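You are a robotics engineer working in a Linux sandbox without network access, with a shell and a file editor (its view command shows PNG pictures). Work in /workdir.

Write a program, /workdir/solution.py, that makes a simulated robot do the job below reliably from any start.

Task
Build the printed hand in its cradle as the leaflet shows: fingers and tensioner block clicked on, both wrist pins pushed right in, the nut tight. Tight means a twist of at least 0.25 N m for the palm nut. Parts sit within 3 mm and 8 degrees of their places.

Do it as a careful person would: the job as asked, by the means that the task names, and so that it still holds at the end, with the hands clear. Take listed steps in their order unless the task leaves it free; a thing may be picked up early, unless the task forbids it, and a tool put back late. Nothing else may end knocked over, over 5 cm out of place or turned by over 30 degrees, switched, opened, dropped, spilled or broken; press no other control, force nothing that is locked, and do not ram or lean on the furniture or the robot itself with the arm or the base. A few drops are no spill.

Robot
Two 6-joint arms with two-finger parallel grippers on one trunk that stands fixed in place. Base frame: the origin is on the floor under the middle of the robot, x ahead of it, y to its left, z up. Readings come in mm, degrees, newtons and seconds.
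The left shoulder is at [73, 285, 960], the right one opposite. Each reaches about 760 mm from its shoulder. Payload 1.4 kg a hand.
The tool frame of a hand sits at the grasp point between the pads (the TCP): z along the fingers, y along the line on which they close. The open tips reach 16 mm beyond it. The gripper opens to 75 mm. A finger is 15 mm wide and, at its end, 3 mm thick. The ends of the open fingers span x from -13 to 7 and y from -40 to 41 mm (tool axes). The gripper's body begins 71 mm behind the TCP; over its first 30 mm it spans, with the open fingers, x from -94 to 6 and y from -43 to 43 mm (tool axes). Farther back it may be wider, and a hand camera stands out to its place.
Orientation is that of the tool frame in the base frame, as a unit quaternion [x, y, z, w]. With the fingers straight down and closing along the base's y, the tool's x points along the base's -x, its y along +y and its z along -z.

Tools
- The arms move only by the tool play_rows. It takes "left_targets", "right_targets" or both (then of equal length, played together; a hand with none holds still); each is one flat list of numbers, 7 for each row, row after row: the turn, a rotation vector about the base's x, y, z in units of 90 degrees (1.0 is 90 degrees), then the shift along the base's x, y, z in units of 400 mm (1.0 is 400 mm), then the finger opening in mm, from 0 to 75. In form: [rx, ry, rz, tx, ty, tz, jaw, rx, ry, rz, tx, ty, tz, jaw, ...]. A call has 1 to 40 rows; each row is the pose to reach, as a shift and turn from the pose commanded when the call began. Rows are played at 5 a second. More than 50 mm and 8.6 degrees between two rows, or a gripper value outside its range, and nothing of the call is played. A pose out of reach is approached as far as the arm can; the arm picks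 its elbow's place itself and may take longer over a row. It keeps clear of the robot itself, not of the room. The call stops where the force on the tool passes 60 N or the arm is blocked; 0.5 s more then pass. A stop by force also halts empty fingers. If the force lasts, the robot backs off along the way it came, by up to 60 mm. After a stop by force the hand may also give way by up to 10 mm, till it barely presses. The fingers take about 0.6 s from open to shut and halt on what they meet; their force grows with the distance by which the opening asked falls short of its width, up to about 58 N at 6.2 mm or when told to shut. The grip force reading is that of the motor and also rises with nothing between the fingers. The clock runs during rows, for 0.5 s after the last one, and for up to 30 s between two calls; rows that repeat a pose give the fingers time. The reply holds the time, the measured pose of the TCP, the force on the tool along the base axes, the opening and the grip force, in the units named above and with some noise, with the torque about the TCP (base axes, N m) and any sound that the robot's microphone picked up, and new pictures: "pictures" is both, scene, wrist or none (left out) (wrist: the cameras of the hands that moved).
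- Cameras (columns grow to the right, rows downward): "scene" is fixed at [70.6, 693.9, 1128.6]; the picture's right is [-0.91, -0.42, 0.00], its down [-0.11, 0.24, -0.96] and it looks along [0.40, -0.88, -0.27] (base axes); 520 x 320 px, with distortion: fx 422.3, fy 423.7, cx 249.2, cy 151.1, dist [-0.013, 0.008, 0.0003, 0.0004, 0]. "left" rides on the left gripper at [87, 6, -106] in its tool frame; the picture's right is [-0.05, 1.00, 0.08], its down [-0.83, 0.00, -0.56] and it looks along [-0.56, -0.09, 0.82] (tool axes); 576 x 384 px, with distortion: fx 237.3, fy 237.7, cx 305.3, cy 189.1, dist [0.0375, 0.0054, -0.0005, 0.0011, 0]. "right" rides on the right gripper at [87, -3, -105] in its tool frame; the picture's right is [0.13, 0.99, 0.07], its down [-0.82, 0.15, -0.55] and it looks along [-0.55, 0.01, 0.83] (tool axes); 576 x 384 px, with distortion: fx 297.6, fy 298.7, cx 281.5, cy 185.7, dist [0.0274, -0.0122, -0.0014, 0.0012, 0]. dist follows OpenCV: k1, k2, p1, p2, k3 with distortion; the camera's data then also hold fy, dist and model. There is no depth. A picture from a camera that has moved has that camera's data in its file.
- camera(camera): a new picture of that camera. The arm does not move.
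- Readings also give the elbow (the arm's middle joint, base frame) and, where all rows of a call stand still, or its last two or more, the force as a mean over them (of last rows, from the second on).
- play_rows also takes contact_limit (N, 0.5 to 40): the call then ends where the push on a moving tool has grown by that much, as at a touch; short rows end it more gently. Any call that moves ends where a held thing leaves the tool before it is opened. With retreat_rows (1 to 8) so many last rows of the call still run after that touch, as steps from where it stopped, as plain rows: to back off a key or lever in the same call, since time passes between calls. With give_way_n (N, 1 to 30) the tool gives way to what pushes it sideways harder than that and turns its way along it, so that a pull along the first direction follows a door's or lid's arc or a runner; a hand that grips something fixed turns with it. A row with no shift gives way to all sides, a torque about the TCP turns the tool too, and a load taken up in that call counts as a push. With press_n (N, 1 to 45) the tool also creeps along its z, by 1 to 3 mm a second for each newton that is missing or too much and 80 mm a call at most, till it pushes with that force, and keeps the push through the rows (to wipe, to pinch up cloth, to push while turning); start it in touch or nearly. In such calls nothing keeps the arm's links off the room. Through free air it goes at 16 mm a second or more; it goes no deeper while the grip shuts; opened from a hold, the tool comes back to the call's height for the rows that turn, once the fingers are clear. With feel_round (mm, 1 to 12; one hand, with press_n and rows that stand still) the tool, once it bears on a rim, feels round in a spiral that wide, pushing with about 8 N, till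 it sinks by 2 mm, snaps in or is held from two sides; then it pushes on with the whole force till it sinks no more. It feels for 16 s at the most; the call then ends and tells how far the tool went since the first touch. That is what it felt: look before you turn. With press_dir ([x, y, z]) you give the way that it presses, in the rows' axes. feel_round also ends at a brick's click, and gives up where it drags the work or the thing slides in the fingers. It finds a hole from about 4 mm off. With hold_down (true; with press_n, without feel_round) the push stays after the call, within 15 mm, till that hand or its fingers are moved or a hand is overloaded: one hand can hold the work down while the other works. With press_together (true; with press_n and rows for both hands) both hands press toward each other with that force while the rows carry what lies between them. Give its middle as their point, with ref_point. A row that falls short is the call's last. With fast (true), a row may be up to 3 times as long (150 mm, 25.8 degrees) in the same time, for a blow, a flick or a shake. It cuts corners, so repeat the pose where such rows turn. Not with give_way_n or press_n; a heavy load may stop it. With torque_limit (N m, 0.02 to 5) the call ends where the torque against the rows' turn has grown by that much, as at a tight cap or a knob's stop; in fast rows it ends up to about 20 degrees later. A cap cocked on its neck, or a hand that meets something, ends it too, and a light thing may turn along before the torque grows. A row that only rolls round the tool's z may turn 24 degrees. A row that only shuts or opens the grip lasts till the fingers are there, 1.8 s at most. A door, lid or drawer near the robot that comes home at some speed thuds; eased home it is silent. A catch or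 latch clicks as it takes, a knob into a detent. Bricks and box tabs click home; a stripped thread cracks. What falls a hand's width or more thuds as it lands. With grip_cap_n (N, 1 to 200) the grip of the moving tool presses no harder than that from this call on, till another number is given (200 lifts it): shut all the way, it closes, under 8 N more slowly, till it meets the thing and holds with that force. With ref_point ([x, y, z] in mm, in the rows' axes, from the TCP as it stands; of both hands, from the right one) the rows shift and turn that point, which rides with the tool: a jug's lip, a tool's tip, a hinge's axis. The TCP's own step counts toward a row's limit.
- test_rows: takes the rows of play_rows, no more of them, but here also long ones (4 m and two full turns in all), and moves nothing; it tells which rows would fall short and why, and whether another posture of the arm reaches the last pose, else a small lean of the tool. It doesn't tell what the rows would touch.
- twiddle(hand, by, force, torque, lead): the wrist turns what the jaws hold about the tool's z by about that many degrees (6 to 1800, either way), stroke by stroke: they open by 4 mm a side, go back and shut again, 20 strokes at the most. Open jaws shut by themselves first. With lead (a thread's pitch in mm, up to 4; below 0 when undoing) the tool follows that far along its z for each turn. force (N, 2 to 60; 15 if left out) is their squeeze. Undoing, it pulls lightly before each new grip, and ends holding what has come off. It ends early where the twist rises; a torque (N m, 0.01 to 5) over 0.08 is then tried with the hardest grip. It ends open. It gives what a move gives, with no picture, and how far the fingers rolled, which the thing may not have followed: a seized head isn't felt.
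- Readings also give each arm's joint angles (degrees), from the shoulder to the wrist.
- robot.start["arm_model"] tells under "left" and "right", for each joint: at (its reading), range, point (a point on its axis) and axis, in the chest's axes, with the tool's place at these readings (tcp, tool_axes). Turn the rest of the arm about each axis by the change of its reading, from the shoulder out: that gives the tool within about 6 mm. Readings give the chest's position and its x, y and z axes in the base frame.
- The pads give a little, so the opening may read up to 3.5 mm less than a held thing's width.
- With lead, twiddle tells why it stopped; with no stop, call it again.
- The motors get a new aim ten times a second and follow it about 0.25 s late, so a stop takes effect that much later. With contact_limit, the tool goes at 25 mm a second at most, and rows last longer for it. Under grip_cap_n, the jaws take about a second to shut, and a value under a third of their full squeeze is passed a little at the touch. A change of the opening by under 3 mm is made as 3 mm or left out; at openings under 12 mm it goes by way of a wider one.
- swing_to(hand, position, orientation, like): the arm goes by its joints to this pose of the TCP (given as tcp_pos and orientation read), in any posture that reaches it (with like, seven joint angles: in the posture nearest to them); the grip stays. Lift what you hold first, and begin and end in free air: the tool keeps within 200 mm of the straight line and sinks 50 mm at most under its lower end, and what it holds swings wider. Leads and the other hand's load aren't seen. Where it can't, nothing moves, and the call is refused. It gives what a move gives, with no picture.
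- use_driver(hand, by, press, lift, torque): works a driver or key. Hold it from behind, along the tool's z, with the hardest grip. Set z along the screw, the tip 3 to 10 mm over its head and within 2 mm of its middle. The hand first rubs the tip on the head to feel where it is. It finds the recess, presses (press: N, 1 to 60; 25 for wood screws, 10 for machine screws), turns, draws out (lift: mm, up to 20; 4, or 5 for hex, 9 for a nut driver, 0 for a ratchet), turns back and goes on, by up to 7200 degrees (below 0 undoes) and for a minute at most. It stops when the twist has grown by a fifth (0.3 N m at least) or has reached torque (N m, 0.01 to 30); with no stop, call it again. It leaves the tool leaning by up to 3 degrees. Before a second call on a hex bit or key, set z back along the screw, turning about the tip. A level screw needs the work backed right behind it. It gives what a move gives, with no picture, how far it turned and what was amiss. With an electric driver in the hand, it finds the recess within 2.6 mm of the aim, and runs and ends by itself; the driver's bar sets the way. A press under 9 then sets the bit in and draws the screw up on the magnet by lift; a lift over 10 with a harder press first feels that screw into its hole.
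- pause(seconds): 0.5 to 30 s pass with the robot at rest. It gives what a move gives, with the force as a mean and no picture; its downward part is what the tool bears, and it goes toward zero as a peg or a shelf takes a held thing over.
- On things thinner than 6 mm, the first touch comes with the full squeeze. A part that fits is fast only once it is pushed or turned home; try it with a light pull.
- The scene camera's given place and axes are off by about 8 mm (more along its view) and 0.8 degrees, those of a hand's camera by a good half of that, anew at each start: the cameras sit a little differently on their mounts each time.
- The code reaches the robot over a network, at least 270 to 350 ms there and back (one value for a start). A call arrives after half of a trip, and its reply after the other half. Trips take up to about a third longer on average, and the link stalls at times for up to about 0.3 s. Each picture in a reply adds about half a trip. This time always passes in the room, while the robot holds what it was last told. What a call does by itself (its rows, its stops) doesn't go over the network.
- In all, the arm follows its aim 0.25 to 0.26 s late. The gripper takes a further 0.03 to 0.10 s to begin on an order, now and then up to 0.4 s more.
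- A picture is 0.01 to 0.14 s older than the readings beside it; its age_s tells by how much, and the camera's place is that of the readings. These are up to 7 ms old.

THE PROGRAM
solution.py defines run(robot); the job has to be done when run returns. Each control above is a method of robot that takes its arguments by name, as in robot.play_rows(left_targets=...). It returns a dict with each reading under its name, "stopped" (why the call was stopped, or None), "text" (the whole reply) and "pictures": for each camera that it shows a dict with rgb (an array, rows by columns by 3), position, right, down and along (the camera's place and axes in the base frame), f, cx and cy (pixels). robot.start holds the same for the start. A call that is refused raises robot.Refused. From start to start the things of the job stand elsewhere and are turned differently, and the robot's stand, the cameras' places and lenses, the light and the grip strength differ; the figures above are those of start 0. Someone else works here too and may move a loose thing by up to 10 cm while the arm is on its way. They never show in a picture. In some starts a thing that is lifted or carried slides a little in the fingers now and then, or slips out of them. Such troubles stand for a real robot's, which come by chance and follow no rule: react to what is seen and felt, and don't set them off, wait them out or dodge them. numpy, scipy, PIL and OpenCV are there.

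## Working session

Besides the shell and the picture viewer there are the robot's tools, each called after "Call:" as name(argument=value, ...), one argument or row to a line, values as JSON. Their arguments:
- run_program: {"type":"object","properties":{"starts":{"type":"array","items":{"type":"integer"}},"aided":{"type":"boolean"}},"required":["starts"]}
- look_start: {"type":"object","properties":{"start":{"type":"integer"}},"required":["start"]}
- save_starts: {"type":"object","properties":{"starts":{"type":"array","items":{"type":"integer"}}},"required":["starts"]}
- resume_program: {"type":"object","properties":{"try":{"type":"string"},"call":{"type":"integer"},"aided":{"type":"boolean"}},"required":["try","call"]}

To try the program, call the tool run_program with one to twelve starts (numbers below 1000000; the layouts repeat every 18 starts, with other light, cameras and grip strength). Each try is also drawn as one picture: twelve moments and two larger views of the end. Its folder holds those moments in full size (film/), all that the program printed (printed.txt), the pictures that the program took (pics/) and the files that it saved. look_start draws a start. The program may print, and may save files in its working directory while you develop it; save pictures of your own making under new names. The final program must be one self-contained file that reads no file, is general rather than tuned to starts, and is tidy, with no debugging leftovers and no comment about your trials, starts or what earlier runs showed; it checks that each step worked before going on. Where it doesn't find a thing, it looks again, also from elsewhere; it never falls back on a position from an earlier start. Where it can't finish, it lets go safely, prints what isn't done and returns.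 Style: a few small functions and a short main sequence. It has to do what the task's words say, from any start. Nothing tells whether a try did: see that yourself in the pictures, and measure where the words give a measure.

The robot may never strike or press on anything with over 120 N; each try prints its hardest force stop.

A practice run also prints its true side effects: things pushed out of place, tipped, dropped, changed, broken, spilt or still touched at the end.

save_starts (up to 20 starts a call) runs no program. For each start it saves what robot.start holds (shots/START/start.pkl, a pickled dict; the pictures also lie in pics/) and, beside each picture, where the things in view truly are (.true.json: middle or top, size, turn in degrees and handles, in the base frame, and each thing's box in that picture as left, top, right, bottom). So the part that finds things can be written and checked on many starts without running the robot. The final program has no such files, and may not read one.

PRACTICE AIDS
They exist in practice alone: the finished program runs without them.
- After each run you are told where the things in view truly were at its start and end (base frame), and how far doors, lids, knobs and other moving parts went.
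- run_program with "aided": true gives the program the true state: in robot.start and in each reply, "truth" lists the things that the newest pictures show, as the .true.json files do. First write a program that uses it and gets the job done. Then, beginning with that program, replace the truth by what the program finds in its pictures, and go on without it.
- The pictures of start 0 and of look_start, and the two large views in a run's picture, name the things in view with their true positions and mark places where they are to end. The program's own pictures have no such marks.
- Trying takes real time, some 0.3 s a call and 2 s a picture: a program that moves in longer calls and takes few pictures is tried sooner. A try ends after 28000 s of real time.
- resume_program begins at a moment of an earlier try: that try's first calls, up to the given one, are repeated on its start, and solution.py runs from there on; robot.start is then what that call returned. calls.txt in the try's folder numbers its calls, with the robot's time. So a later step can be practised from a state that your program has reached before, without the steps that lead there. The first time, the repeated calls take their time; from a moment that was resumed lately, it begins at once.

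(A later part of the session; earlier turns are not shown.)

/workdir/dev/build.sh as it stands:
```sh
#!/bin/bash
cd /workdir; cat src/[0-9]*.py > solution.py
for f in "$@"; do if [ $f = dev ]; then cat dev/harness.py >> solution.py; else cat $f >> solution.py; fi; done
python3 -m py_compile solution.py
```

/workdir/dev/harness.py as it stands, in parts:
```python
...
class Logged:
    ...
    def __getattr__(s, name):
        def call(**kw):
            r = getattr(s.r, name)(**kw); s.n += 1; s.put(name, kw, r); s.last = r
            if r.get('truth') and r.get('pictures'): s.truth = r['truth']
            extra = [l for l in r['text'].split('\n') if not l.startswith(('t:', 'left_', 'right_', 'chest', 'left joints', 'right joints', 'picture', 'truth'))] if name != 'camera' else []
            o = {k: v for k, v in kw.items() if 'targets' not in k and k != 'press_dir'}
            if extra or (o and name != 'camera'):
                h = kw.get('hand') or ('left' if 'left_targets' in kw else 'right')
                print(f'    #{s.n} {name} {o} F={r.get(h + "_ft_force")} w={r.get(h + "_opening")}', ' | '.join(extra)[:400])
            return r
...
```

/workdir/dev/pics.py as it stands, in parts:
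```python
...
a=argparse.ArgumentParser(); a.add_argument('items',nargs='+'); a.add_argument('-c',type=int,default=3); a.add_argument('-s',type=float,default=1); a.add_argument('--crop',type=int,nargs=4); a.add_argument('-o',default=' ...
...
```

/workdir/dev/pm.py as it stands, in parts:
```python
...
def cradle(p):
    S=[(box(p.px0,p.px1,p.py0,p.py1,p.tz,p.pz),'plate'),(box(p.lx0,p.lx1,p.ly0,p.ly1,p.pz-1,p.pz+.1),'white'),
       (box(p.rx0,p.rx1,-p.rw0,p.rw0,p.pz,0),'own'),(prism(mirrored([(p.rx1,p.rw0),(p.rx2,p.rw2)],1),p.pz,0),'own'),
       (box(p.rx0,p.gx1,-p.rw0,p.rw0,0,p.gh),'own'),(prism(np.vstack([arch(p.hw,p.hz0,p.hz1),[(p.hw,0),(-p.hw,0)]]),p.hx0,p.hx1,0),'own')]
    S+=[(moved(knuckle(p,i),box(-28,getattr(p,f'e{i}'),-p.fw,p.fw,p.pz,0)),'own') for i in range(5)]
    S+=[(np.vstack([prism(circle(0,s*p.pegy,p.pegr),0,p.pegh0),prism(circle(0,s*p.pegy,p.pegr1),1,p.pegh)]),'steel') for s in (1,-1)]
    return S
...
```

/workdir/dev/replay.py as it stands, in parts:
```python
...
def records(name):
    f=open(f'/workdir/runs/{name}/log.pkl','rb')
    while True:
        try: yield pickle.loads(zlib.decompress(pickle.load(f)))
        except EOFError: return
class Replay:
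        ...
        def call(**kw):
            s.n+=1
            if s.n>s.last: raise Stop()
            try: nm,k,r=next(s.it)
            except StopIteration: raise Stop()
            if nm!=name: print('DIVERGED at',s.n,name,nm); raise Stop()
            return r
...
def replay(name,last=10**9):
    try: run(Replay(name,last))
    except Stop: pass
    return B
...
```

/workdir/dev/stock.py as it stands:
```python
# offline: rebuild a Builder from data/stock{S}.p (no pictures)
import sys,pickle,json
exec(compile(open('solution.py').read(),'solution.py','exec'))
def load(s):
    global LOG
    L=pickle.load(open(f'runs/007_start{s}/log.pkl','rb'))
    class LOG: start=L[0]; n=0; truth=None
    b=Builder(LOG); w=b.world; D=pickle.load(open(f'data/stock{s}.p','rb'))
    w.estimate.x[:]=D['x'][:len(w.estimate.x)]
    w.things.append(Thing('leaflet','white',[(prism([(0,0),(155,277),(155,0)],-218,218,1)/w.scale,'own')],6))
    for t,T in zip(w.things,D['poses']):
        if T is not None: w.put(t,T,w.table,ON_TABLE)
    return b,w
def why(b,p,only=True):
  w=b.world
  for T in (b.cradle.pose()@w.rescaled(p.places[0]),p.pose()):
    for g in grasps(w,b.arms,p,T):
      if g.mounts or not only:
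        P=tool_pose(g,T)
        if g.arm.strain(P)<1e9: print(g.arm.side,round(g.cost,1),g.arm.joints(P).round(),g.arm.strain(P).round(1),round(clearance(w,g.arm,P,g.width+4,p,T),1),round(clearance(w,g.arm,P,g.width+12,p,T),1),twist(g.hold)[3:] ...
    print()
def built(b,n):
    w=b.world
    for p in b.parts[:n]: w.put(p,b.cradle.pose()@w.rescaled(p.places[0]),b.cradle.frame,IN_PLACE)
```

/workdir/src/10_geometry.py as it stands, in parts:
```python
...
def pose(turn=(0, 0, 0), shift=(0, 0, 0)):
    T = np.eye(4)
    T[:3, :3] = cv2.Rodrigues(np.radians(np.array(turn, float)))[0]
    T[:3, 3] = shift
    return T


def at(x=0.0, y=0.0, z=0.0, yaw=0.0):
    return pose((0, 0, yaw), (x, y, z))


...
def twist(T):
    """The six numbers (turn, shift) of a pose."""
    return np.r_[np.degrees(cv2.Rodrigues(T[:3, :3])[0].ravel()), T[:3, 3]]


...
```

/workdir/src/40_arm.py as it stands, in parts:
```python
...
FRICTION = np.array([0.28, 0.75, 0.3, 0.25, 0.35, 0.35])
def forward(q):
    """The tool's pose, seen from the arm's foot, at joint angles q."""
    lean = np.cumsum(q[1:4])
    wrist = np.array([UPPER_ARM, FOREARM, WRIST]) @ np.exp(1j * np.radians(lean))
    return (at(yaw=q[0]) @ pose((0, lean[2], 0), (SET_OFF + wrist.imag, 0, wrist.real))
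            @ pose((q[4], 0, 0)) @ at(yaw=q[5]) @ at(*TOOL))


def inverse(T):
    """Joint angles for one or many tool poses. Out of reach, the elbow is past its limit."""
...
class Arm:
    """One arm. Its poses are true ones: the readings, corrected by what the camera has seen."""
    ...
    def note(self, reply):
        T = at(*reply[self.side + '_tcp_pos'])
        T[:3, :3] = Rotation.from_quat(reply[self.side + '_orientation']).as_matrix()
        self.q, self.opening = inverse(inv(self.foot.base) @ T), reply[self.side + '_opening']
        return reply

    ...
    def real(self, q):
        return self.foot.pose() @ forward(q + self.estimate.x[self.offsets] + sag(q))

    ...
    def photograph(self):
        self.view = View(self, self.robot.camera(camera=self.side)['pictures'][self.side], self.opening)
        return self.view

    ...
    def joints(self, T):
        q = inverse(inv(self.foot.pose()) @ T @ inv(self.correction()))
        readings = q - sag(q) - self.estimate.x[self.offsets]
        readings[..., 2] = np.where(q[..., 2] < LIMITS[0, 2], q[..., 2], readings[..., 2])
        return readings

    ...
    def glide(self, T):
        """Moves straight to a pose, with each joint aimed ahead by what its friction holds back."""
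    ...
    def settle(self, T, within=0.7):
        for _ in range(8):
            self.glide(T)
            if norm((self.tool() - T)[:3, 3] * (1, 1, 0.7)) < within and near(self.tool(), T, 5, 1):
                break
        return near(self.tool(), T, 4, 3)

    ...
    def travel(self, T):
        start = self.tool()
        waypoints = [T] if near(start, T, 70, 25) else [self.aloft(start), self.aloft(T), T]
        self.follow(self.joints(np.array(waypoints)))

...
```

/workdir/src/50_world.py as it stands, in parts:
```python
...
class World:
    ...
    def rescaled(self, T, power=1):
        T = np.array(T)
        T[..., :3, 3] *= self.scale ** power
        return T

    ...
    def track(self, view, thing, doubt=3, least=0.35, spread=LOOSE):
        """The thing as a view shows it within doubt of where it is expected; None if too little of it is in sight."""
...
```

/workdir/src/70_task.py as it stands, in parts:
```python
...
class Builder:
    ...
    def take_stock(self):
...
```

View /workdir/v/a.png

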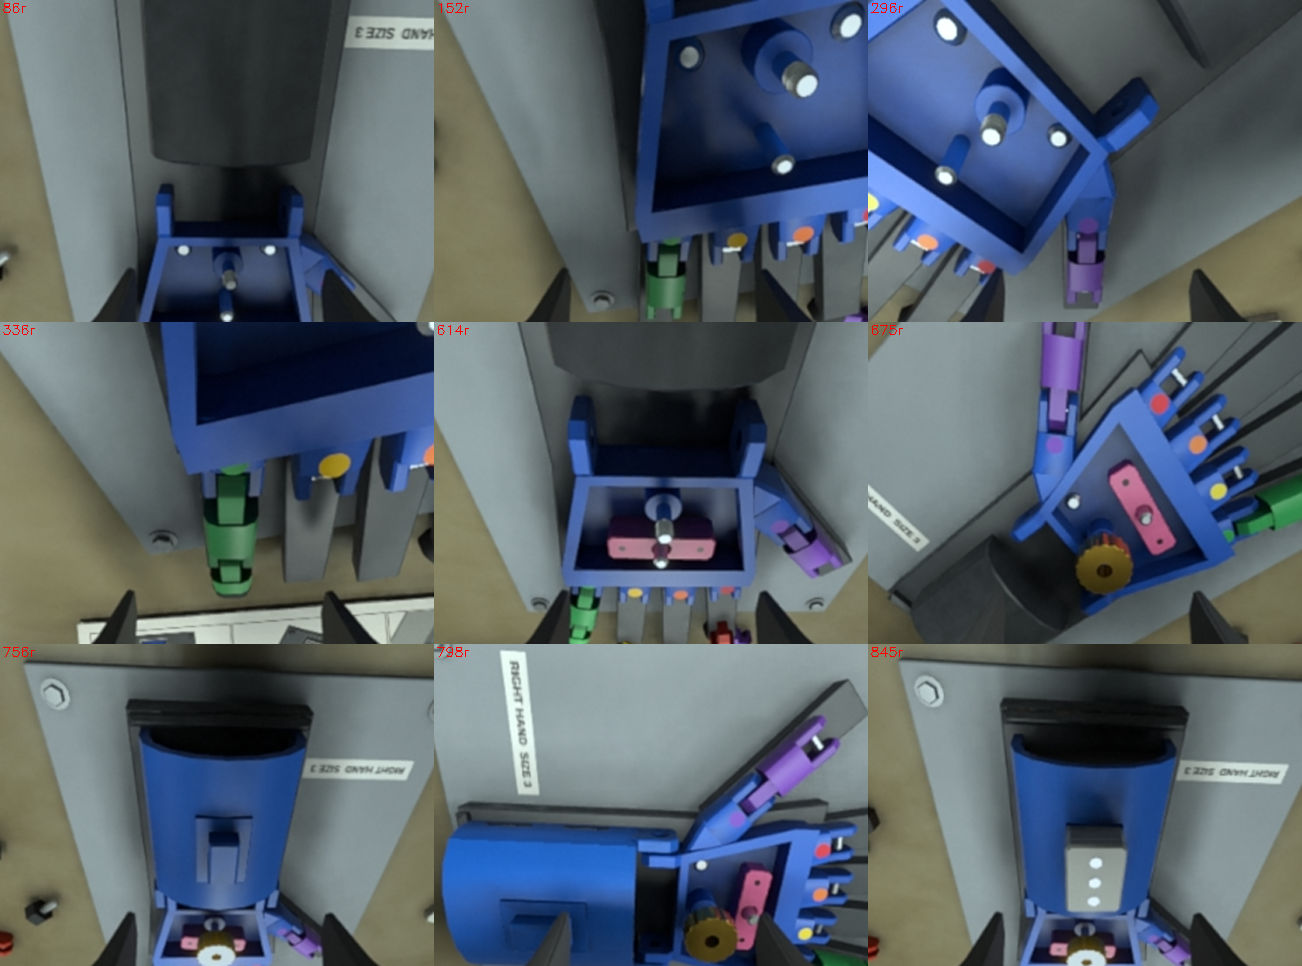

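```bash
cd /workdir && export OMP_NUM_THREADS=1 OPENBLAS_NUM_THREADS=1
cat > /tmp/a.py <<'E'
exec(open('dev/replay.py').read())
import io,contextlib
R=[]
_p=Arm.play
def play(a,aims,**o):
    a0,q0=a.aim,a.q; r=_p(a,aims,**o); R.append((LOG.n,a.side,a0,q0,np.array(aims),a.q,o,r[a.side+'_ft_force'],r[a.side+'_wrist_torque'])); return r
Arm.play=play
for name in sys.argv[1:]:
    R.clear()
    with contextlib.redirect_stdout(io.StringIO()) as f: replay(name)
    print(f.getvalue()[-200:],len(R)); pickle.dump(R,open(f'data/plays_{name}.p','wb'))
E
python3 /tmp/a.py 009_start18 & python3 /tmp/a.py 009_start19; wait
cat > /tmp/b.py <<'E'
import pickle,numpy as np
np.set_printoptions(suppress=True,precision=2,linewidth=200,floatmode='fixed',sign=' ')
R=pickle.load(open('data/plays_009_start18.p','rb'))
for n,s,a0,q0,aims,q,o,F,_ in R:
    if 60<=n<=80 or 124<=n<=144: print(n,len(aims),'daim',aims[-1]-a0,'dq',q-q0,'lag',aims[-1]-q)
E
python3 /tmp/b.py
```

```text
} F=[0.3, -0.5, -2.9] w=32.4 stops so far: 2, the hardest at 60 N
    #844 play_rows {} F=[-1.2, -0.6, -0.5] w=75.0 stops so far: 2, the hardest at 60 N
   RESULT 0.81 [-0.6  2.2  1.2  2.6 -0.1  2.6]
 670
ress_n': 35} F=[-8.4, 0.9, 35.8] w=23.5 
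   press 35 [-1.4 -1.2 -0.8]
    #947 play_rows {'press_n': 1} F=[0.1, 1.5, 3.2] w=23.5 
   eased [-0. -1.  3.]
   RESULT 0.66 [-3.4 -1.4 -0.7 -5.2  1.   1.2]
 757
60 4 daim [ -0.38   2.20   9.17 -12.31  -0.71  -0.35] dq [ -0.19   2.50   8.77 -12.31  -0.32   0.00] lag [-0.29 -0.36  1.00 -0.42 -0.82 -0.83]
61 1 daim [-0.01 -1.50  0.41  0.01 -0.39 -0.36] dq [-0.03 -0.07  0.11 -0.06 -0.45 -0.61] lag [-0.28 -1.79  0.90 -0.34 -0.64 -0.45]
62 1 daim [ 0.11 -1.04  0.30  0.46  0.65  1.05] dq [-0.07 -0.88  0.93 -0.16  0.34  0.39] lag [-0.10 -1.66 -0.03  0.27 -0.33  0.21]
63 1 daim [ 0.40 -0.16 -0.90  0.22 -0.30 -0.70] dq [ 0.27 -0.27 -0.62  0.90 -0.00 -0.07] lag [ 0.02 -1.39 -0.31 -0.40 -0.63 -0.42]
64 1 daim [-0.49  2.25 -0.01 -0.68 -0.28 -0.07] dq [-0.26  0.58 -0.23 -0.71 -0.45 -0.17] lag [-0.20  0.29 -0.09 -0.37 -0.46 -0.32]
65 1 daim [ 0.46 -1.50  0.61  0.22  0.98  0.75] dq [ 0.36  0.10  0.10  0.06  0.79  0.26] lag [-0.10 -1.32  0.42 -0.22 -0.27  0.17]
66 1 daim [-0.46 -0.57  0.12 -0.04 -0.70 -0.68] dq [-0.43 -0.20  0.20 -0.03 -0.45 -0.43] lag [-0.13 -1.68  0.34 -0.22 -0.53 -0.08]
67 1 daim [ 0.56 -0.36 -0.58  0.01 -0.18  0.70] dq [ 0.29 -0.54  0.15 -0.27 -0.11  0.62] lag [ 0.15 -1.32 -0.39  0.06 -0.59  0.00]
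69 1 daim [ 0.01  2.26 -0.23  0.35 -0.24 -0.94] dq [ 0.17  0.19 -0.16  0.42 -0.12 -0.52] lag [-0.02  0.75 -0.46 -0.01 -0.71 -0.42]
70 1 daim [-0.43  0.00 -0.07 -0.50 -0.12 -0.07] dq [-0.36  0.59 -0.41  0.14 -0.46 -0.13] lag [-0.09  0.17 -0.13 -0.65 -0.36 -0.36]
71 1 daim [ 0.56 -1.50  0.76 -0.40  1.05  0.47] dq [ 0.31 -0.12  0.10 -0.52  0.81  0.19] lag [ 0.17 -1.21  0.54 -0.38 -0.12 -0.08]
72 1 daim [-0.56 -0.46  0.24  0.75 -0.70 -0.40] dq [-0.26 -0.10  0.27  0.51 -0.35 -0.13] lag [-0.13 -1.58  0.51 -0.14 -0.46 -0.35]
73 1 daim [ 0.56 -0.36 -0.27 -0.50 -0.11  0.02] dq [ 0.28 -0.30  0.01 -0.40 -0.22 -0.08] lag [ 0.15 -1.56  0.22 -0.24 -0.36 -0.24]
74 1 daim [-0.56 -0.06 -0.25  0.05  0.81  0.59] dq [-0.29 -0.37  0.16 -0.24  0.58  0.27] lag [-0.12 -1.19 -0.19  0.05 -0.13  0.08]
75 1 daim [ 0.56  2.25 -0.31  0.45 -0.70 -0.61] dq [ 0.27  0.09  0.28 -0.03 -0.35 -0.18] lag [ 0.17  0.98 -0.79  0.53 -0.47 -0.36]
76 1 daim [-0.56  0.23 -0.49  0.28 -0.12 -0.01] dq [-0.21  0.26 -0.09  0.28  0.11 -0.08] lag [-0.18  0.94 -0.99  0.49 -0.71 -0.29]
78 1 daim [-0.28  0.03 -0.24 -0.90 -0.28  0.12] dq [-0.38  0.57 -1.09  0.04 -0.68 -0.17] lag [-0.08  0.40  0.25 -0.44 -0.31  0.00]
79 1 daim [ 0.56 -1.29  1.22 -0.90  1.05  0.54] dq [ 0.37 -0.18  0.63 -1.10  0.81  0.60] lag [ 0.12 -0.72  0.84 -0.25 -0.07 -0.05]
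80 1 daim [-0.56  1.90  0.84 -0.51 -0.70 -0.70] dq [-0.31  0.13  0.24 -0.39 -0.34 -0.44] lag [-0.12  1.06  1.20 -0.37 -0.43 -0.31]
124 4 daim [ -1.09   2.59   9.00 -10.93  -1.99  -1.51] dq [-0.99  2.54  7.94 -9.68 -1.47 -0.99] lag [-0.65  0.13  1.66 -1.75 -1.04 -0.73]
125 1 daim [-0.09 -1.50  1.06 -1.25 -0.52 -0.38] dq [-0.22 -0.04  0.92 -1.37 -0.65 -0.38] lag [-0.43 -1.33  0.74 -0.39 -0.57 -0.70]
126 1 daim [ 0.84 -0.58  0.14  0.75  1.05  0.00] dq [ 0.38 -0.48  0.50  0.23  0.49 -0.15] lag [ 0.04 -1.43  0.24  0.13 -0.01 -0.55]
127 1 daim [-0.56 -0.10 -0.90 -0.50 -0.70  1.05] dq [-0.23  0.00 -0.14 -0.09 -0.32  0.38] lag [-0.29 -1.53 -0.52 -0.27 -0.39  0.11]
128 1 daim [-0.01 -0.10 -0.22 -0.02 -0.04 -0.70] dq [ 0.07 -0.04 -0.48  0.05  0.02 -0.06] lag [-0.37 -1.56 -0.26 -0.34 -0.45 -0.52]
130 1 daim [ 0.26  2.95 -1.04  1.44 -0.11 -0.50] dq [ 0.11  0.82 -0.41  0.64 -0.07 -0.32] lag [-0.21  0.63 -0.89  0.46 -0.49 -0.70]
131 1 daim [-0.12 -1.50 -0.59  0.21 -0.04 -0.18] dq [ 0.02 -0.08 -0.14  0.34 -0.01 -0.09] lag [-0.35 -0.79 -1.05  0.34 -0.52 -0.78]
132 1 daim [-0.09 -0.04 -0.45 -0.71 -0.03 -0.08] dq [-0.16 -0.05 -0.03 -0.53 -0.06 -0.40] lag [-0.28 -0.78 -1.02  0.15 -0.49 -0.39]
133 1 daim [ 0.44  0.16 -0.42  0.50  0.28  1.05] dq [ 0.19  0.14 -0.35  0.12  0.12  0.64] lag [-0.03 -0.75 -0.67  0.53 -0.33  0.03]
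134 1 daim [-0.38 -0.13 -0.07  0.28 -0.11 -0.70] dq [-0.24 -0.05 -0.05 -0.01  0.07 -0.13] lag [-0.17 -0.83 -0.62  0.80 -0.50 -0.54]
135 1 daim [ 0.56 -0.08 -0.02  0.30 -0.16 -0.19] dq [ 0.31 -0.11 -0.28  0.39 -0.09 -0.14] lag [ 0.08 -0.80 -0.34  0.41 -0.57 -0.59]
136 1 daim [-0.56  0.47  0.90 -0.71 -0.06 -0.05] dq [-0.25 -0.01  0.56 -0.68 -0.21 -0.46] lag [-0.22 -0.32  0.01  0.38 -0.42 -0.18]
137 1 daim [ 0.34  0.45 -0.60  0.59  0.92  0.94] dq [ 0.26  0.06  0.05  0.05  0.78  0.38] lag [-0.15  0.07 -0.64  0.92 -0.28  0.38]
139 1 daim [-0.05  0.85 -0.51  0.70 -0.60  0.17] dq [-0.08  0.27 -1.00  1.30 -0.43  0.46] lag [-0.12  0.65 -0.10 -0.10 -0.45  0.09]
140 1 daim [ 0.30  0.32  1.25 -1.42 -0.10 -0.72] dq [ 0.11  0.21  0.45 -0.89 -0.13 -0.23] lag [ 0.08  0.76  0.71 -0.64 -0.43 -0.40]
141 1 daim [-0.20  0.34  0.74 -1.05  0.21 -0.05] dq [-0.02  0.20  0.82 -1.13  0.11 -0.04] lag [-0.10  0.91  0.52 -0.42 -0.33 -0.42]
142 1 daim [-0.07  0.48  0.24 -0.58 -0.10 -0.02] dq [-0.06  0.11  0.44 -0.79  0.07 -0.30] lag [-0.11  1.27  0.32 -0.20 -0.51 -0.13]
143 1 daim [ 0.16  0.71  0.10 -0.48 -0.16  0.77] dq [ 0.10  1.05 -0.02 -0.67 -0.02  0.69] lag [-0.05  0.94  0.43 -0.02 -0.65 -0.05]
144 1 daim [-0.21  0.02  0.40 -0.64 -0.14 -0.70] dq [-0.13  0.01  0.35 -0.60 -0.19 -0.46] lag [-0.13  0.95  0.49 -0.06 -0.60 -0.29]
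```

```bash
cd /workdir && cat dev/x_fric.py; ls runs/006_start0; cat > /tmp/b.py <<'E'
exec(open('dev/replay.py').read())
np.set_printoptions(suppress=True,precision=2,linewidth=200,floatmode='fixed',sign=' ')
def T_of(r,s):
    T=at(*r[s+'_tcp_pos']); T[:3,:3]=Rotation.from_quat(r[s+'_orientation']).as_matrix(); return inv(at(60,-300,960))@T
for n,(nm,kw,r) in enumerate(records('009_start18')):
    if n==0: C=T_of(r,'right'); q0=a0=inverse(C)
    if 'right_targets' in kw:
        x=np.array(kw['right_targets'][-7:]); C=C.copy(); C[:3,:3]=pose(x[:3]*90)[:3,:3]@C[:3,:3]; C[:3,3]+=x[3:6]*400
        q=inverse(T_of(r,'right')); a=inverse(C)
        if n>=41 and n<81: print(n,len(kw['right_targets'])//7,'da',a-a0,'dq',q-q0,'lag',a-q)
        q0,a0=q,a
    if n>81: break
E
python3 /tmp/b.py
```

```text
def run(robot):
    sys.stdout=open('log.txt','w')
    h='right'; A=Arm(robot,h); out=[]
    def goq(q,tag,**kw):
        T=fk(h,q); r=A.go(T[:3,3],Rot.from_matrix(T[:3,:3]),**kw); out.append((tag,q.copy(),{k:v for k,v in r.items() if k not in('pictures','truth')}))
    for n,(p,R) in enumerate([((450,-270,850),ori(0,0)),((560,-200,840),ori(80,0)),((300,-500,830),ori(-60,0))]):
        if n==1: R=Rot.from_euler('y',-15,degrees=True)*R
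        A.swing(p,R); q0=ik(h,p,R)
        amp=np.array([1.5,1.5,1.5,2.5,2.5,2.5])
        for f in list(np.arange(0,1.01,.125))+list(np.arange(.875,-1.01,-.125))+list(np.arange(-.875,.01,.125)):
            goq(q0+amp*f,f'tri{n}')
        for k in range(3):
            r=robot.pause(seconds=3); out.append((f'pause{n}',q0.copy(),r))
        for f in (3,0,-3,0,1,0,-1,0):
            goq(q0+amp*f,f'step{n}')
    pickle.dump(out,open('out.pkl','wb')); sys.stdout.flush()
calls.txt
film
film.png
log.txt
out.pkl
pics
printed.txt
solution.py
41 6 da [  1.94   0.64  19.08 -18.97  -0.40   1.82] dq [  1.80   0.94  18.88 -18.97  -0.19   1.90] lag [ 0.08  0.46  0.56 -0.31 -0.21  0.18]
43 1 da [-0.72  1.06  0.82 -1.53 -0.54 -1.01] dq [-0.41  0.76  0.98 -1.38 -0.49 -0.42] lag [-0.23  0.76  0.40 -0.46 -0.26 -0.41]
44 1 da [ 0.56 -1.53 -0.88 -0.15 -0.07 -0.12] dq [ 0.31 -0.03 -0.24  0.17  0.06 -0.05] lag [ 0.03 -0.73 -0.24 -0.79 -0.39 -0.48]
45 1 da [-0.26 -0.43  0.60 -0.33 -0.12 -0.07] dq [-0.23 -0.17  0.09 -0.40 -0.10 -0.23] lag [-0.01 -1.00  0.27 -0.73 -0.42 -0.32]
46 1 da [ 0.26 -0.27  0.01  0.54 -0.03  0.89] dq [ 0.22 -0.27 -0.14 -0.04 -0.27  0.33] lag [ 0.03 -1.01  0.43 -0.15 -0.18  0.23]
47 1 da [-0.22 -0.00  0.15  0.21  1.02 -0.70] dq [-0.02 -0.19  0.23  0.12  0.45 -0.47] lag [-0.16 -0.83  0.35 -0.06  0.38  0.01]
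48 1 da [ 0.07  4.26  0.51 -3.12 -0.70  0.73] dq [ 0.10  2.88  0.45 -3.04 -0.19  0.32] lag [-0.19  0.55  0.41 -0.14 -0.12  0.41]
49 1 da [-0.33 -1.51  0.14  0.49 -0.02  0.00] dq [-0.22 -0.23  0.24  0.11  0.20  0.02] lag [-0.30 -0.73  0.31  0.24 -0.34  0.39]
50 1 da [ 0.51 -0.47 -0.79  0.26 -0.22 -0.19] dq [ 0.25 -0.21 -0.21  0.45 -0.17  0.23] lag [-0.04 -0.99 -0.27  0.04 -0.40 -0.02]
51 1 da [-0.56 -0.25  0.55 -0.75 -0.05 -0.51] dq [-0.32 -0.33 -0.06 -0.43 -0.00 -0.18] lag [-0.28 -0.91  0.34 -0.28 -0.44 -0.35]
52 1 da [ 0.56  1.73  0.14  0.51 -0.04 -0.07] dq [ 0.26  0.20  0.53 -0.15 -0.37 -0.33] lag [ 0.02  0.61 -0.05  0.38 -0.11 -0.09]
53 1 da [-0.30 -1.02 -0.70  0.38  1.03  0.77] dq [-0.12 -0.17 -0.14  0.36  0.92  0.48] lag [-0.16 -0.23 -0.60  0.40  0.00  0.20]
54 1 da [ 0.23  0.73 -0.23  0.03 -0.69 -0.70] dq [ 0.20  0.19 -0.54  0.48 -0.22 -0.05] lag [-0.13  0.31 -0.29 -0.05 -0.47 -0.45]
55 3 da [ 0.00  0.00  0.00  0.00  0.00  0.00] dq [-0.06  0.01  0.00  0.02 -0.15 -0.29] lag [-0.07  0.30 -0.29 -0.08 -0.32 -0.16]
56 4 da [-0.54 -7.27 -3.05  9.93  0.12 -0.24] dq [-0.42 -6.05 -2.38  9.11 -0.00 -0.32] lag [-0.19 -0.92 -0.95  0.75 -0.19 -0.08]
58 15 da [-35.35  19.39 -39.31  21.46   4.54 -26.87] dq [-35.37  17.93 -40.07  22.27   4.44 -26.71] lag [-0.17  0.53 -0.20 -0.06 -0.09 -0.24]
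60 4 da [ -0.38   2.16   9.20 -12.30  -0.71  -0.35] dq [ -0.19   2.50   8.77 -12.31  -0.32   0.00] lag [-0.36  0.20  0.24 -0.06 -0.48 -0.60]
61 1 da [-0.01 -1.51  0.43  0.00 -0.39 -0.36] dq [-0.03 -0.07  0.11 -0.06 -0.45 -0.61] lag [-0.34 -1.24  0.56  0.01 -0.42 -0.35]
62 1 da [ 0.10 -1.04  0.31  0.46  0.64  1.05] dq [-0.07 -0.88  0.93 -0.16  0.34  0.39] lag [-0.17 -1.41 -0.06  0.62 -0.12  0.31]
63 1 da [ 0.40 -0.17 -0.90  0.22 -0.30 -0.70] dq [ 0.27 -0.27 -0.62  0.90 -0.00 -0.07] lag [-0.04 -1.30 -0.34 -0.05 -0.41 -0.32]
64 1 da [-0.49  2.26 -0.02 -0.68 -0.28 -0.07] dq [-0.26  0.58 -0.23 -0.71 -0.45 -0.17] lag [-0.26  0.38 -0.12 -0.02 -0.24 -0.22]
65 1 da [ 0.46 -1.50  0.61  0.22  0.97  0.76] dq [ 0.36  0.10  0.10  0.06  0.79  0.26] lag [-0.16 -1.22  0.39  0.14 -0.06  0.28]
66 1 da [-0.46 -0.57  0.12 -0.04 -0.70 -0.69] dq [-0.43 -0.20  0.20 -0.03 -0.45 -0.43] lag [-0.19 -1.59  0.31  0.13 -0.31  0.03]
67 1 da [ 0.56 -0.36 -0.59  0.02 -0.18  0.70] dq [ 0.29 -0.54  0.15 -0.27 -0.11  0.62] lag [ 0.08 -1.41 -0.42  0.42 -0.38  0.10]
69 1 da [ 0.01  2.26 -0.21  0.33 -0.23 -0.94] dq [ 0.17  0.19 -0.16  0.42 -0.12 -0.52] lag [-0.08  0.66 -0.47  0.33 -0.49 -0.32]
70 1 da [-0.43  0.01 -0.08 -0.50 -0.12 -0.07] dq [-0.36  0.59 -0.41  0.14 -0.46 -0.13] lag [-0.15  0.07 -0.14 -0.31 -0.14 -0.26]
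71 1 da [ 0.56 -1.50  0.76 -0.40  1.05  0.47] dq [ 0.31 -0.12  0.10 -0.52  0.81  0.19] lag [ 0.11 -1.31  0.51 -0.19  0.10  0.02]
72 1 da [-0.56 -0.46  0.23  0.75 -0.70 -0.40] dq [-0.26 -0.10  0.27  0.51 -0.35 -0.13] lag [-0.19 -1.67  0.48  0.06 -0.25 -0.25]
73 1 da [ 0.56 -0.36 -0.27 -0.50 -0.11  0.02] dq [ 0.28 -0.30  0.01 -0.40 -0.22 -0.08] lag [ 0.09 -1.73  0.20 -0.05 -0.15 -0.14]
74 1 da [-0.56 -0.06 -0.26  0.06  0.81  0.59] dq [-0.29 -0.37  0.16 -0.24  0.58  0.27] lag [-0.18 -1.41 -0.23  0.25  0.09  0.18]
75 1 da [ 0.56  2.23 -0.28  0.43 -0.70 -0.61] dq [ 0.27  0.09  0.28 -0.03 -0.35 -0.18] lag [ 0.11  0.73 -0.79  0.71 -0.26 -0.26]
76 1 da [-0.56  0.23 -0.49  0.28 -0.12 -0.01] dq [-0.21  0.26 -0.09  0.28  0.11 -0.08] lag [-0.24  0.70 -1.19  0.70 -0.49 -0.18]
78 1 da [-0.28  0.04 -0.24 -0.90 -0.28  0.12] dq [-0.38  0.57 -1.09  0.04 -0.68 -0.17] lag [-0.13  0.17 -0.33 -0.24 -0.10  0.11]
79 1 da [ 0.56 -1.29  1.22 -0.91  1.05  0.53] dq [ 0.37 -0.18  0.63 -1.10  0.81  0.60] lag [ 0.06 -0.94  0.25 -0.05  0.14  0.04]
80 1 da [-0.56  1.87  0.89 -0.52 -0.70 -0.69] dq [-0.31  0.13  0.24 -0.39 -0.34 -0.44] lag [-0.18  0.80  0.90 -0.18 -0.22 -0.21]
```

```bash
cd /workdir && cat > dev/x_dither.py <<'E'
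def jac(q):
    T=forward(q); return np.array([np.r_[np.radians(twist(forward(q+d)@inv(T))[:3]),(forward(q+d)-T)[:3,3]/1000] for d in np.eye(6)*.01]).T/np.radians(.01)
def run(robot):
    b=Builder(robot); b.take_stock(); w=b.world; arm=b.arms[1]; rng=np.random.default_rng(1); out=[]
    F=np.array([.3,.8,-.5,.4,.4,.4]); arm.jaw=75
    for pn,(x,lean) in enumerate(((100,12),(30,0))):
        T=b.cradle.pose()@pose((0,180-lean,0),(x,0,60)); arm.travel(T); q=arm.joints(T)
        for trial in range(6):
            for m in range(5):
                arm.play([arm.joints(at(*rng.normal(0,3,2),rng.uniform(3,12))@T)]*2); q0=arm.q
                def dither(n,per,A): return [q+F*A*(1-k/n)*(1 if k%per<per/2 else -1) for k in range(n+1)]
                if m==0: aims=[q+np.sign(q-q0)*FRICTION]
                if m==1: aims=dither(16,2,3.5)
                if m==2: aims=dither(16,4,2.5)
                if m==3: aims=dither(8,2,3.5)
                if m==4: aims=list(np.linspace(arm.aim,q+np.clip((q-q0)/.3,-1,1)*FRICTION,12))
                arm.play(aims)
                v=arm.photograph(); s=w.track(v,b.cradle,4,.05)
                out.append((pn,m,q,q0,arm.q,inv(w.rescaled(s.pose))@inv(arm.bracket.pose()) if s else None,inv(b.cradle.pose())@arm.real(arm.q)))
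    push=[]; K=np.array([80,80,80,10,10,10.])
    for lean,yaw in ((0,0),(20,40)):
        T=b.cradle.pose()@at(40,0,0,yaw)@pose((0,180-lean,0))@at(z=-14); arm.jaw=10
        arm.travel(at(z=30)@T); arm.settle(at(z=6)@T,2); arm.glide(at(z=-4)@T); q=arm.q
        for f in ((0,0,-8),(0,0,-16),(0,0,-24),(0,0,-32),(6,0,-32),(-6,0,-32),(0,6,-32),(0,-6,-32),(0,0,-32),(0,0,-24),(0,0,-16),(0,0,-8),(0,0,0)):
            r=arm.play(list(np.linspace(arm.aim,q+np.degrees(jac(q).T@np.r_[0,0,0,f]/K),7)[1:]))
            r=robot.pause(seconds=1); arm.note(r); push.append((f,q,arm.aim,arm.q,r['right_mean force'],r['right_wrist_torque']))
        arm.glide(at(z=30)@T)
    pickle.dump((out,push),open('out.pkl','wb'))
E
dev/build.sh dev/x_dither.py dev
```

```text
(no output)
```

Call:
run_program(
  starts=[18,19],
  aided=true,
)

```text
start 18: the program ran to its end; ended at 519 s after 285 calls; force stops 0; side effects: none; picture: runs/010_start18/film.png
truly, at the start (base frame, mm): printed palm middle [301.0, -70.0, 761.0], turned -76.0 degrees; tendon bar middle [381.0, -658.0, 750.0], turned -165.0 degrees; palm cover middle [454.0, -21.0, 747.0], turned -97.0 degrees; forearm cuff middle [618.0, 162.0, 769.0], turned -154.0 degrees; wrist pin middle [435.0, -423.0, 751.0], turned 164.0 degrees; wrist pin middle [496.0, -397.0, 751.0], turned -48.0 degrees; thumb link middle [323.0, 97.0, 751.0], turned 57.0 degrees; thumb tip middle [618.0, -189.0, 751.0], turned 121.0 degrees; finger link middle [539.0, -462.0, 751.0], turned -23.0 degrees; finger tip middle [487.0, 114.0, 751.0], turned 56.0 degrees; finger link middle [416.0, -121.0, 751.0], turned 94.0 degrees; finger tip middle [477.0, -737.0, 751.0], turned -156.0 degrees; finger link middle [306.0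, -442.0, 751.0], turned 136.0 degrees; finger tip middle [282.0, -330.0, 751.0], turned 168.0 degrees; finger link middle [616.0, -106.0, 751.0], turned 17.0 degrees; finger tip middle [565.0, 11.0, 751.0], turned -27.0 degrees
truly, at the end (base frame, mm): printed palm middle [301.0, -70.0, 761.0], turned -76.0 degrees; tendon bar middle [381.0, -658.0, 750.0], turned -165.0 degrees; palm cover middle [454.0, -21.0, 747.0], turned -97.0 degrees; forearm cuff middle [618.0, 162.0, 769.0], turned -154.0 degrees; wrist pin middle [435.0, -423.0, 751.0], turned 164.0 degrees; wrist pin middle [496.0, -397.0, 751.0], turned -48.0 degrees; thumb link middle [323.0, 97.0, 751.0], turned 57.0 degrees; thumb tip middle [618.0, -189.0, 751.0], turned 121.0 degrees; finger link middle [539.0, -462.0, 751.0], turned -23.0 degrees; finger tip middle [487.0, 114.0, 751.0], turned 56.0 degrees; finger link middle [416.0, -121.0, 751.0], turned 94.0 degrees; finger tip middle [477.0, -737.0, 751.0], turned -156.0 degrees; finger link middle [306.0, -442.0, 751.0], turned 136.0 degrees; finger tip middle [282.0, -330.0, 751.0], turned 168.0 degrees; finger link middle [616.0, -106.0, 751.0], turned 17.0 degrees; finger tip middle [565.0, 11.0, 751.0], turned -27.0 degrees

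start 19: the program ran to its end; ended at 526 s after 288 calls; force stops 0; side effects: none; picture: runs/010_start19/film.png
truly, at the start (base frame, mm): printed palm middle [526.0, 55.0, 759.0], turned 24.0 degrees; tendon bar middle [325.0, -771.0, 749.0], turned -58.0 degrees; palm cover middle [404.0, -52.0, 746.0], turned 110.0 degrees; forearm cuff middle [261.0, -108.0, 766.0], turned -160.0 degrees; wrist pin middle [574.0, -555.0, 750.0], turned -153.0 degrees; thumb link middle [294.0, -557.0, 750.0], turned 59.0 degrees; thumb tip middle [419.0, -398.0, 750.0], turned -61.0 degrees; finger link middle [490.0, -539.0, 750.0], turned -102.0 degrees; finger tip middle [334.0, -511.0, 750.0], turned 101.0 degrees; finger link middle [531.0, -105.0, 750.0], turned 21.0 degrees; finger tip middle [271.0, 54.0, 750.0], turned 104.0 degrees; finger link middle [571.0, -446.0, 750.0], turned 23.0 degrees; finger tip middle [223.0, -268.0, 750.0], turned 76.0 degrees; finger link middle [238.0, -629.0, 750.0], turned -89.0 degrees; finger tip middle [309.0, 128.0, 750.0], turned 14.0 degrees; palm nut middle [301.0, -618.0, 748.0], turned -65.0 degrees
truly, at the end (base frame, mm): printed palm middle [526.0, 55.0, 759.0], turned 24.0 degrees; tendon bar middle [325.0, -771.0, 749.0], turned -58.0 degrees; palm cover middle [404.0, -52.0, 746.0], turned 110.0 degrees; forearm cuff middle [261.0, -108.0, 766.0], turned -160.0 degrees; wrist pin middle [574.0, -555.0, 750.0], turned -153.0 degrees; thumb link middle [294.0, -557.0, 750.0], turned 59.0 degrees; thumb tip middle [419.0, -398.0, 750.0], turned -61.0 degrees; finger link middle [490.0, -539.0, 750.0], turned -102.0 degrees; finger tip middle [334.0, -511.0, 750.0], turned 101.0 degrees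; finger link middle [531.0, -105.0, 750.0], turned 21.0 degrees; finger tip middle [271.0, 54.0, 750.0], turned 104.0 degrees; finger link middle [571.0, -446.0, 750.0], turned 23.0 degrees; finger tip middle [223.0, -268.0, 750.0], turned 76.0 degrees; finger link middle [238.0, -629.0, 750.0], turned -89.0 degrees; finger tip middle [309.0, 128.0, 750.0], turned 14.0 degrees; palm nut middle [301.0, -618.0, 748.0], turned -65.0 degrees
```

```bash
cd /workdir && cat > /tmp/b.py <<'E'
exec(open('dev/replay.py').read())
np.set_printoptions(suppress=True,precision=2,linewidth=200,floatmode='fixed',sign=' ')
for s in (18,19):
    out,push=pickle.load(open(f'runs/010_start{s}/out.pkl','rb'))
    for pn in (0,1):
        ref=np.mean([o[5][:3,3] for o in out if o[0]==pn and o[5] is not None],0)
        for m in range(5):
            O=[o for o in out if o[0]==pn and o[1]==m]
            e=np.array([o[4]-o[2] for o in O]); c=np.array([(forward(o[4])-forward(o[2]))[:3,3] for o in O]); v=np.array([o[5][:3,3]-ref for o in O if o[5] is not None])
            print(s,pn,m,'q',e.mean(0),e.std(0),'xyz',c.mean(0),c.std(0),'vis',v.std(0) if len(v) else '')
    X=[];Yv=[]
    for f,q0,aim,q,F,M in push:
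        if s==18: print(f,np.array(F),(forward(q)-forward(q0))[:3,3],q-q0)
        X.append(np.radians(aim-q)); Yv.append(-jac(q).T@np.r_[M,F])
    X=np.array(X);Yv=np.array(Yv)
    print([np.polyfit(X[:,j],Yv[:,j],1).round(1).tolist() for j in range(6)])
E
python3 /tmp/b.py
```

```text
18 0 0 q [-0.02  0.08  0.09  0.15  0.01 -0.04] [ 0.13  0.11  0.36  0.28  0.19  0.08] xyz [-1.23 -0.36 -1.17] [ 0.66  1.43  1.38] vis [ 0.74  1.38  1.38]
18 0 1 q [-0.05  0.24  0.02  0.33  0.07  0.06] [ 0.09  0.30  0.32  0.15  0.02  0.09] xyz [-2.00 -0.79 -2.25] [ 0.79  0.78  1.61] vis [ 0.99  1.36  1.67]
18 0 2 q [-0.01  0.35  0.16  0.14  0.12  0.05] [ 0.12  0.21  0.22  0.18  0.07  0.08] xyz [-2.23 -0.64 -3.79] [ 0.45  0.92  1.43] vis [ 0.57  0.63  1.65]
18 0 3 q [-0.03  0.37  0.20  0.16  0.09  0.06] [ 0.07  0.32  0.31  0.27  0.04  0.07] xyz [-2.48 -0.79 -4.09] [ 0.99  0.67  3.25] vis [ 1.06  0.26  3.50]
18 0 4 q [ 0.00  0.12 -0.21  0.27  0.10  0.04] [ 0.06  0.14  0.42  0.31  0.04  0.05] xyz [-0.37 -0.29 -0.12] [ 1.33  0.47  1.52] vis [ 1.38  0.31  1.40]
18 1 0 q [-0.03  0.16  0.19  0.00  0.09 -0.06] [ 0.12  0.09  0.32  0.18  0.16  0.18] xyz [-1.38 -0.66 -1.85] [ 1.19  0.79  1.44] vis [ 1.47  1.00  1.75]
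18 1 1 q [-0.02  0.23  0.26  0.00  0.18  0.08] [ 0.07  0.10  0.25  0.16  0.09  0.13] xyz [-1.92 -0.84 -2.60] [ 0.73  0.28  0.46] vis [ 1.09  0.31  0.36]
18 1 2 q [-0.05  0.39  0.20  0.07  0.14 -0.06] [ 0.05  0.17  0.32  0.27  0.12  0.07] xyz [-2.23 -1.07 -3.49] [ 0.69  0.22  1.12] vis [ 0.46  0.32  1.25]
18 1 3 q [-0.04  0.20  0.27  0.08  0.16  0.00] [ 0.10  0.21  0.68  0.47  0.04  0.09] xyz [-2.20 -0.99 -2.39] [ 1.67  0.82  2.02] vis [ 1.48  1.20  2.17]
18 1 4 q [ 0.04  0.11  0.19  0.06  0.17  0.02] [ 0.06  0.13  0.25  0.37  0.05  0.09] xyz [-1.52 -0.37 -1.45] [ 0.70  0.46  0.84] vis [ 0.75  1.10  1.12]
(0, 0, -8) [ 1.97  0.46  9.68] [ 0.30  0.00 -0.70] [ 0.01 -0.11  0.36 -0.48  0.00 -0.11]
(0, 0, -16) [-0.46 -0.56 14.31] [-0.20  0.30 -2.70] [-0.04  0.08  0.48 -0.68 -0.23 -0.04]
(0, 0, -24) [-0.41 -0.74 22.67] [-0.40  0.50 -4.70] [-0.14  0.46  0.24 -0.60 -0.58 -0.12]
(0, 0, -32) [ 0.71 -0.99 29.70] [-2.30  1.70 -7.80] [ 0.04  0.95  0.12 -0.40 -0.59 -0.05]
(6, 0, -32) [-1.80 -0.26 30.00] [ 1.40 -0.10 -5.70] [-0.20  0.86 -0.30 -0.58 -0.47 -0.07]
(-6, 0, -32) [ 5.27 -0.72 27.76] [ -7.00   2.40 -12.10] [ 0.11  1.37  0.51 -0.17 -0.83 -0.07]
(0, 6, -32) [ 0.40 -6.33 29.39] [-2.30  4.40 -8.00] [ 0.20  0.78  0.45 -0.79 -1.03  0.13]
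(0, -6, -32) [  3.33   4.69  29.53] [-2.30 -3.90 -7.50] [-0.49  1.04 -0.07 -0.08 -0.15 -0.35]
(0, 0, -32) [ 2.20 -0.02 29.44] [-2.10  0.80 -7.70] [-0.12  1.21 -0.38  0.07 -0.71 -0.09]
(0, 0, -24) [  2.48   0.00  22.73] [-0.30  0.60 -4.40] [-0.12  0.33  0.40 -0.75 -0.58 -0.11]
(0, 0, -16) [  0.86   0.42  16.18] [ 0.00  0.80 -2.70] [-0.06  0.13  0.37 -0.62 -0.46 -0.05]
(0, 0, -8) [ 3.15  0.55  9.85] [ 0.30 -0.10 -0.60] [-0.17 -0.14  0.37 -0.47 -0.47 -0.16]
(0, 0, 0) [-2.88 -0.48  0.69] [ 0.00  0.00  0.90] [-0.13 -0.34  0.40 -0.29 -0.34 -0.01]
(0, 0, -8) [ 0.02 -0.40  8.12] [-0.70  0.00 -1.00] [-0.01 -0.07  0.43 -0.46 -0.04  0.01]
(0, 0, -16) [-0.63 -0.12 14.41] [-2.60 -0.80 -2.90] [-0.14  0.08  0.59 -0.37 -0.14  0.12]
(0, 0, -24) [-0.05 -0.38 21.73] [-5.80 -0.50 -6.30] [-0.16  0.40  0.80 -0.20 -0.37  0.11]
(0, 0, -32) [ 1.85 -0.18 27.59] [ -9.00   0.30 -12.30] [-0.03  1.18  0.87 -0.18 -0.39  0.10]
(6, 0, -32) [-3.93 -0.56 28.99] [ -4.40  -0.60 -10.00] [-0.12  1.16  0.43 -0.51 -0.23  0.01]
(-6, 0, -32) [  5.48   0.09  26.67] [-10.50   2.20 -13.20] [ 0.08  1.40  0.64  0.33 -0.79  0.22]
(0, 6, -32) [ 0.08 -5.61 26.70] [ -8.60   4.20 -12.10] [ 0.14  1.24  0.75 -0.22 -1.25  0.21]
(0, -6, -32) [  0.65   4.71  27.18] [ -9.20  -3.80 -13.00] [-0.50  1.39  0.63  0.20 -0.26 -0.06]
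(0, 0, -32) [  2.22   0.12  27.20] [ -8.90  -0.30 -12.30] [-0.20  1.25  0.74 -0.02 -0.65  0.06]
(0, 0, -24) [ 0.00 -0.20 22.20] [-5.70  0.50 -6.10] [-0.13  0.56  0.41  0.26 -0.66  0.05]
(0, 0, -16) [ 0.24 -0.41 16.87] [-2.00  0.70 -2.90] [-0.12  0.30  0.16 -0.02 -0.59  0.04]
(0, 0, -8) [ 0.39 -0.36 10.29] [-0.70  0.30 -1.10] [-0.09  0.09  0.11 -0.10 -0.33  0.06]
(0, 0, 0) [ 0.17  0.03  3.01] [ 0.20 -0.30  1.10] [-0.12 -0.22  0.13 -0.11 -0.19  0.14]
[[82.6, 0.0], [76.8, 0.4], [66.2, 0.9], [8.5, -0.1], [9.3, -0.1], [10.0, 0.0]]
19 0 0 q [-0.04 -0.00 -0.06 -0.01  0.07  0.04] [ 0.23  0.14  0.20  0.13  0.14  0.11] xyz [ 0.44 -0.43  0.26] [ 1.16  1.53  0.91] vis [ 0.81  1.41  0.59]
19 0 1 q [ 0.13  0.12 -0.01  0.06  0.08  0.21] [ 0.09  0.20  0.33  0.25  0.04  0.10] xyz [-0.53  0.80 -0.79] [ 0.86  0.64  0.75] vis [ 1.05  0.99  0.66]
19 0 2 q [ 0.05  0.07  0.10  0.03  0.05  0.14] [ 0.06  0.09  0.29  0.21  0.10  0.11] xyz [-0.95  0.27 -0.88] [ 1.26  0.35  0.85] vis [ 1.67  0.80  0.84]
19 0 3 q [ 0.09  0.09 -0.05  0.19 -0.01  0.15] [ 0.09  0.15  0.21  0.19  0.08  0.19] xyz [-0.81  0.70 -0.46] [ 0.86  0.70  1.14] vis [ 1.50  0.91  1.13]
19 0 4 q [ 0.04 -0.05  0.17 -0.00 -0.00  0.02] [ 0.13  0.08  0.18  0.13  0.05  0.10] xyz [-0.95  0.22 -0.39] [ 0.92  0.96  0.66] vis [ 1.33  0.86  0.83]
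19 1 0 q [ 0.00 -0.10  0.03 -0.14 -0.12 -0.03] [ 0.09  0.16  0.23  0.22  0.11  0.15] xyz [ 0.62  0.36  0.36] [ 0.62  0.69  0.78] vis [ 0.70  1.00  0.67]
19 1 1 q [ 0.08  0.13 -0.06  0.19  0.00  0.09] [ 0.08  0.13  0.09  0.13  0.08  0.08] xyz [-0.74  0.50 -0.39] [ 0.67  0.37  0.97] vis [ 0.89  0.83  0.89]
19 1 2 q [-0.00  0.07  0.02  0.14 -0.01  0.14] [ 0.07  0.12  0.17  0.14  0.08  0.11] xyz [-0.91  0.06 -0.36] [ 0.99  0.24  1.15] vis [ 0.85  0.28  1.06]
19 1 3 q [ 0.09  0.06 -0.01  0.09  0.10  0.14] [ 0.09  0.22  0.32  0.16  0.06  0.06] xyz [-0.49  0.31 -0.24] [ 1.23  0.45  0.55] vis [ 1.15  1.08  0.49]
19 1 4 q [ 0.10  0.07 -0.06  0.04  0.07  0.10] [ 0.17  0.16  0.07  0.14  0.08  0.08] xyz [ 0.04  0.46 -0.18] [ 0.49  0.87  0.90] vis [ 0.73  0.79  0.86]
[[83.6, 0.2], [71.5, 1.3], [71.9, -0.2], [7.1, -0.7], [9.9, -0.0], [13.0, -0.0]]
```

```bash
cd /workdir
grep -n -A8 "^#380" runs/009_start18/log.txt | cut -c1-150; cat > /tmp/b.py <<'E'
exec(open('dev/replay.py').read())
import glob
for n,(nm,kw,r) in enumerate(records('009_start18')):
    if 375<=n<=386 and 'right_tcp_pos' in r: print(n,len(kw.get('right_targets',[]))//7,r['right_tcp_pos'],r['right_opening'],r['right_joint angles'])
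    if n>386: break
tl=collections.Counter()
for f in glob.glob('shots/*/pics/*.true.json'):
    for t in json.load(open(f))['things']:
        if t.get('tilt',0)>3: tl[t['name'],t['tilt']]+=1
print(tl)
E
python3 /tmp/b.py;  python3 dev/pics.py 009_start18 380 382 384 -c 3 -s 0.7
```

```text
149:#380 t=93 PLAN orange tip at [ 467. -723.  744.  -64.    0.] right cost 9 w 16 lean 30  
150-    #381 play_rows {} F=[-5.7, -1.3, 0.6] w=37.4 stops so far: 1, the hardest at 60 N | stopped in row 6 (right hand): the force on the tool passe
151-  #382 find orange tip 1v 0.19 NOT FOUND 
152-    #383 play_rows {} F=[-3.5, -2.1, 0.5] w=39.2 stops so far: 2, the hardest at 60 N | stopped in row 6 (right hand): the force on the tool passe
153-    #385 play_rows {} F=[-2.5, 2.6, -0.1] w=75.0 stops so far: 2, the hardest at 60 N
154-    #387 play_rows {} F=[-1.3, 0.5, -0.5] w=75.0 stops so far: 2, the hardest at 60 N
155-    #389 play_rows {} F=[1.4, -0.1, 0.8] w=75.0 stops so far: 2, the hardest at 60 N
156-    #391 play_rows {} F=[2.2, 2.0, 0.9] w=75.0 stops so far: 2, the hardest at 60 N
157-    #393 play_rows {} F=[2.7, 2.9, 0.9] w=75.0 stops so far: 2, the hardest at 60 N
375 10 [626.0, -264.5, 778.1] 15.7 [4.6, 61.7, 0.0, 59.2, 31.2, 93.3, -1.1]
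376 10 [625.6, -264.2, 783.9] 15.7 [4.7, 60.2, 0.0, 61.1, 29.9, 93.2, -1.1]
377 3 [611.1, -264.5, 764.6] 20.6 [4.7, 60.9, 0.0, 63.3, 29.8, 93.1, -1.1]
378 4 [589.8, -267.6, 778.9] 20.6 [4.5, 59.1, 0.0, 62.4, 37.7, 92.9, -1.1]
379 3 [589.4, -267.0, 779.3] 37.0 [4.6, 59.1, 0.0, 62.3, 38.0, 93.2, -1.2]
381 23 [584.2, -268.0, 782.3] 37.4 [4.6, 49.7, 0.0, 82.2, 18.3, 93.1, -0.9]
383 13 [579.4, -269.6, 788.7] 39.2 [4.6, 44.8, 0.0, 92.1, 7.7, 93.5, -1.3]
385 18 [333.6, -573.6, 945.4] 75.0 [-38.0, 26.3, 0.0, 80.1, 73.3, 91.2, -82.4]
Counter({('wrist pin', 90): 105, ('wrist pin', 94): 3})
3 (269, 1209, 3)
```

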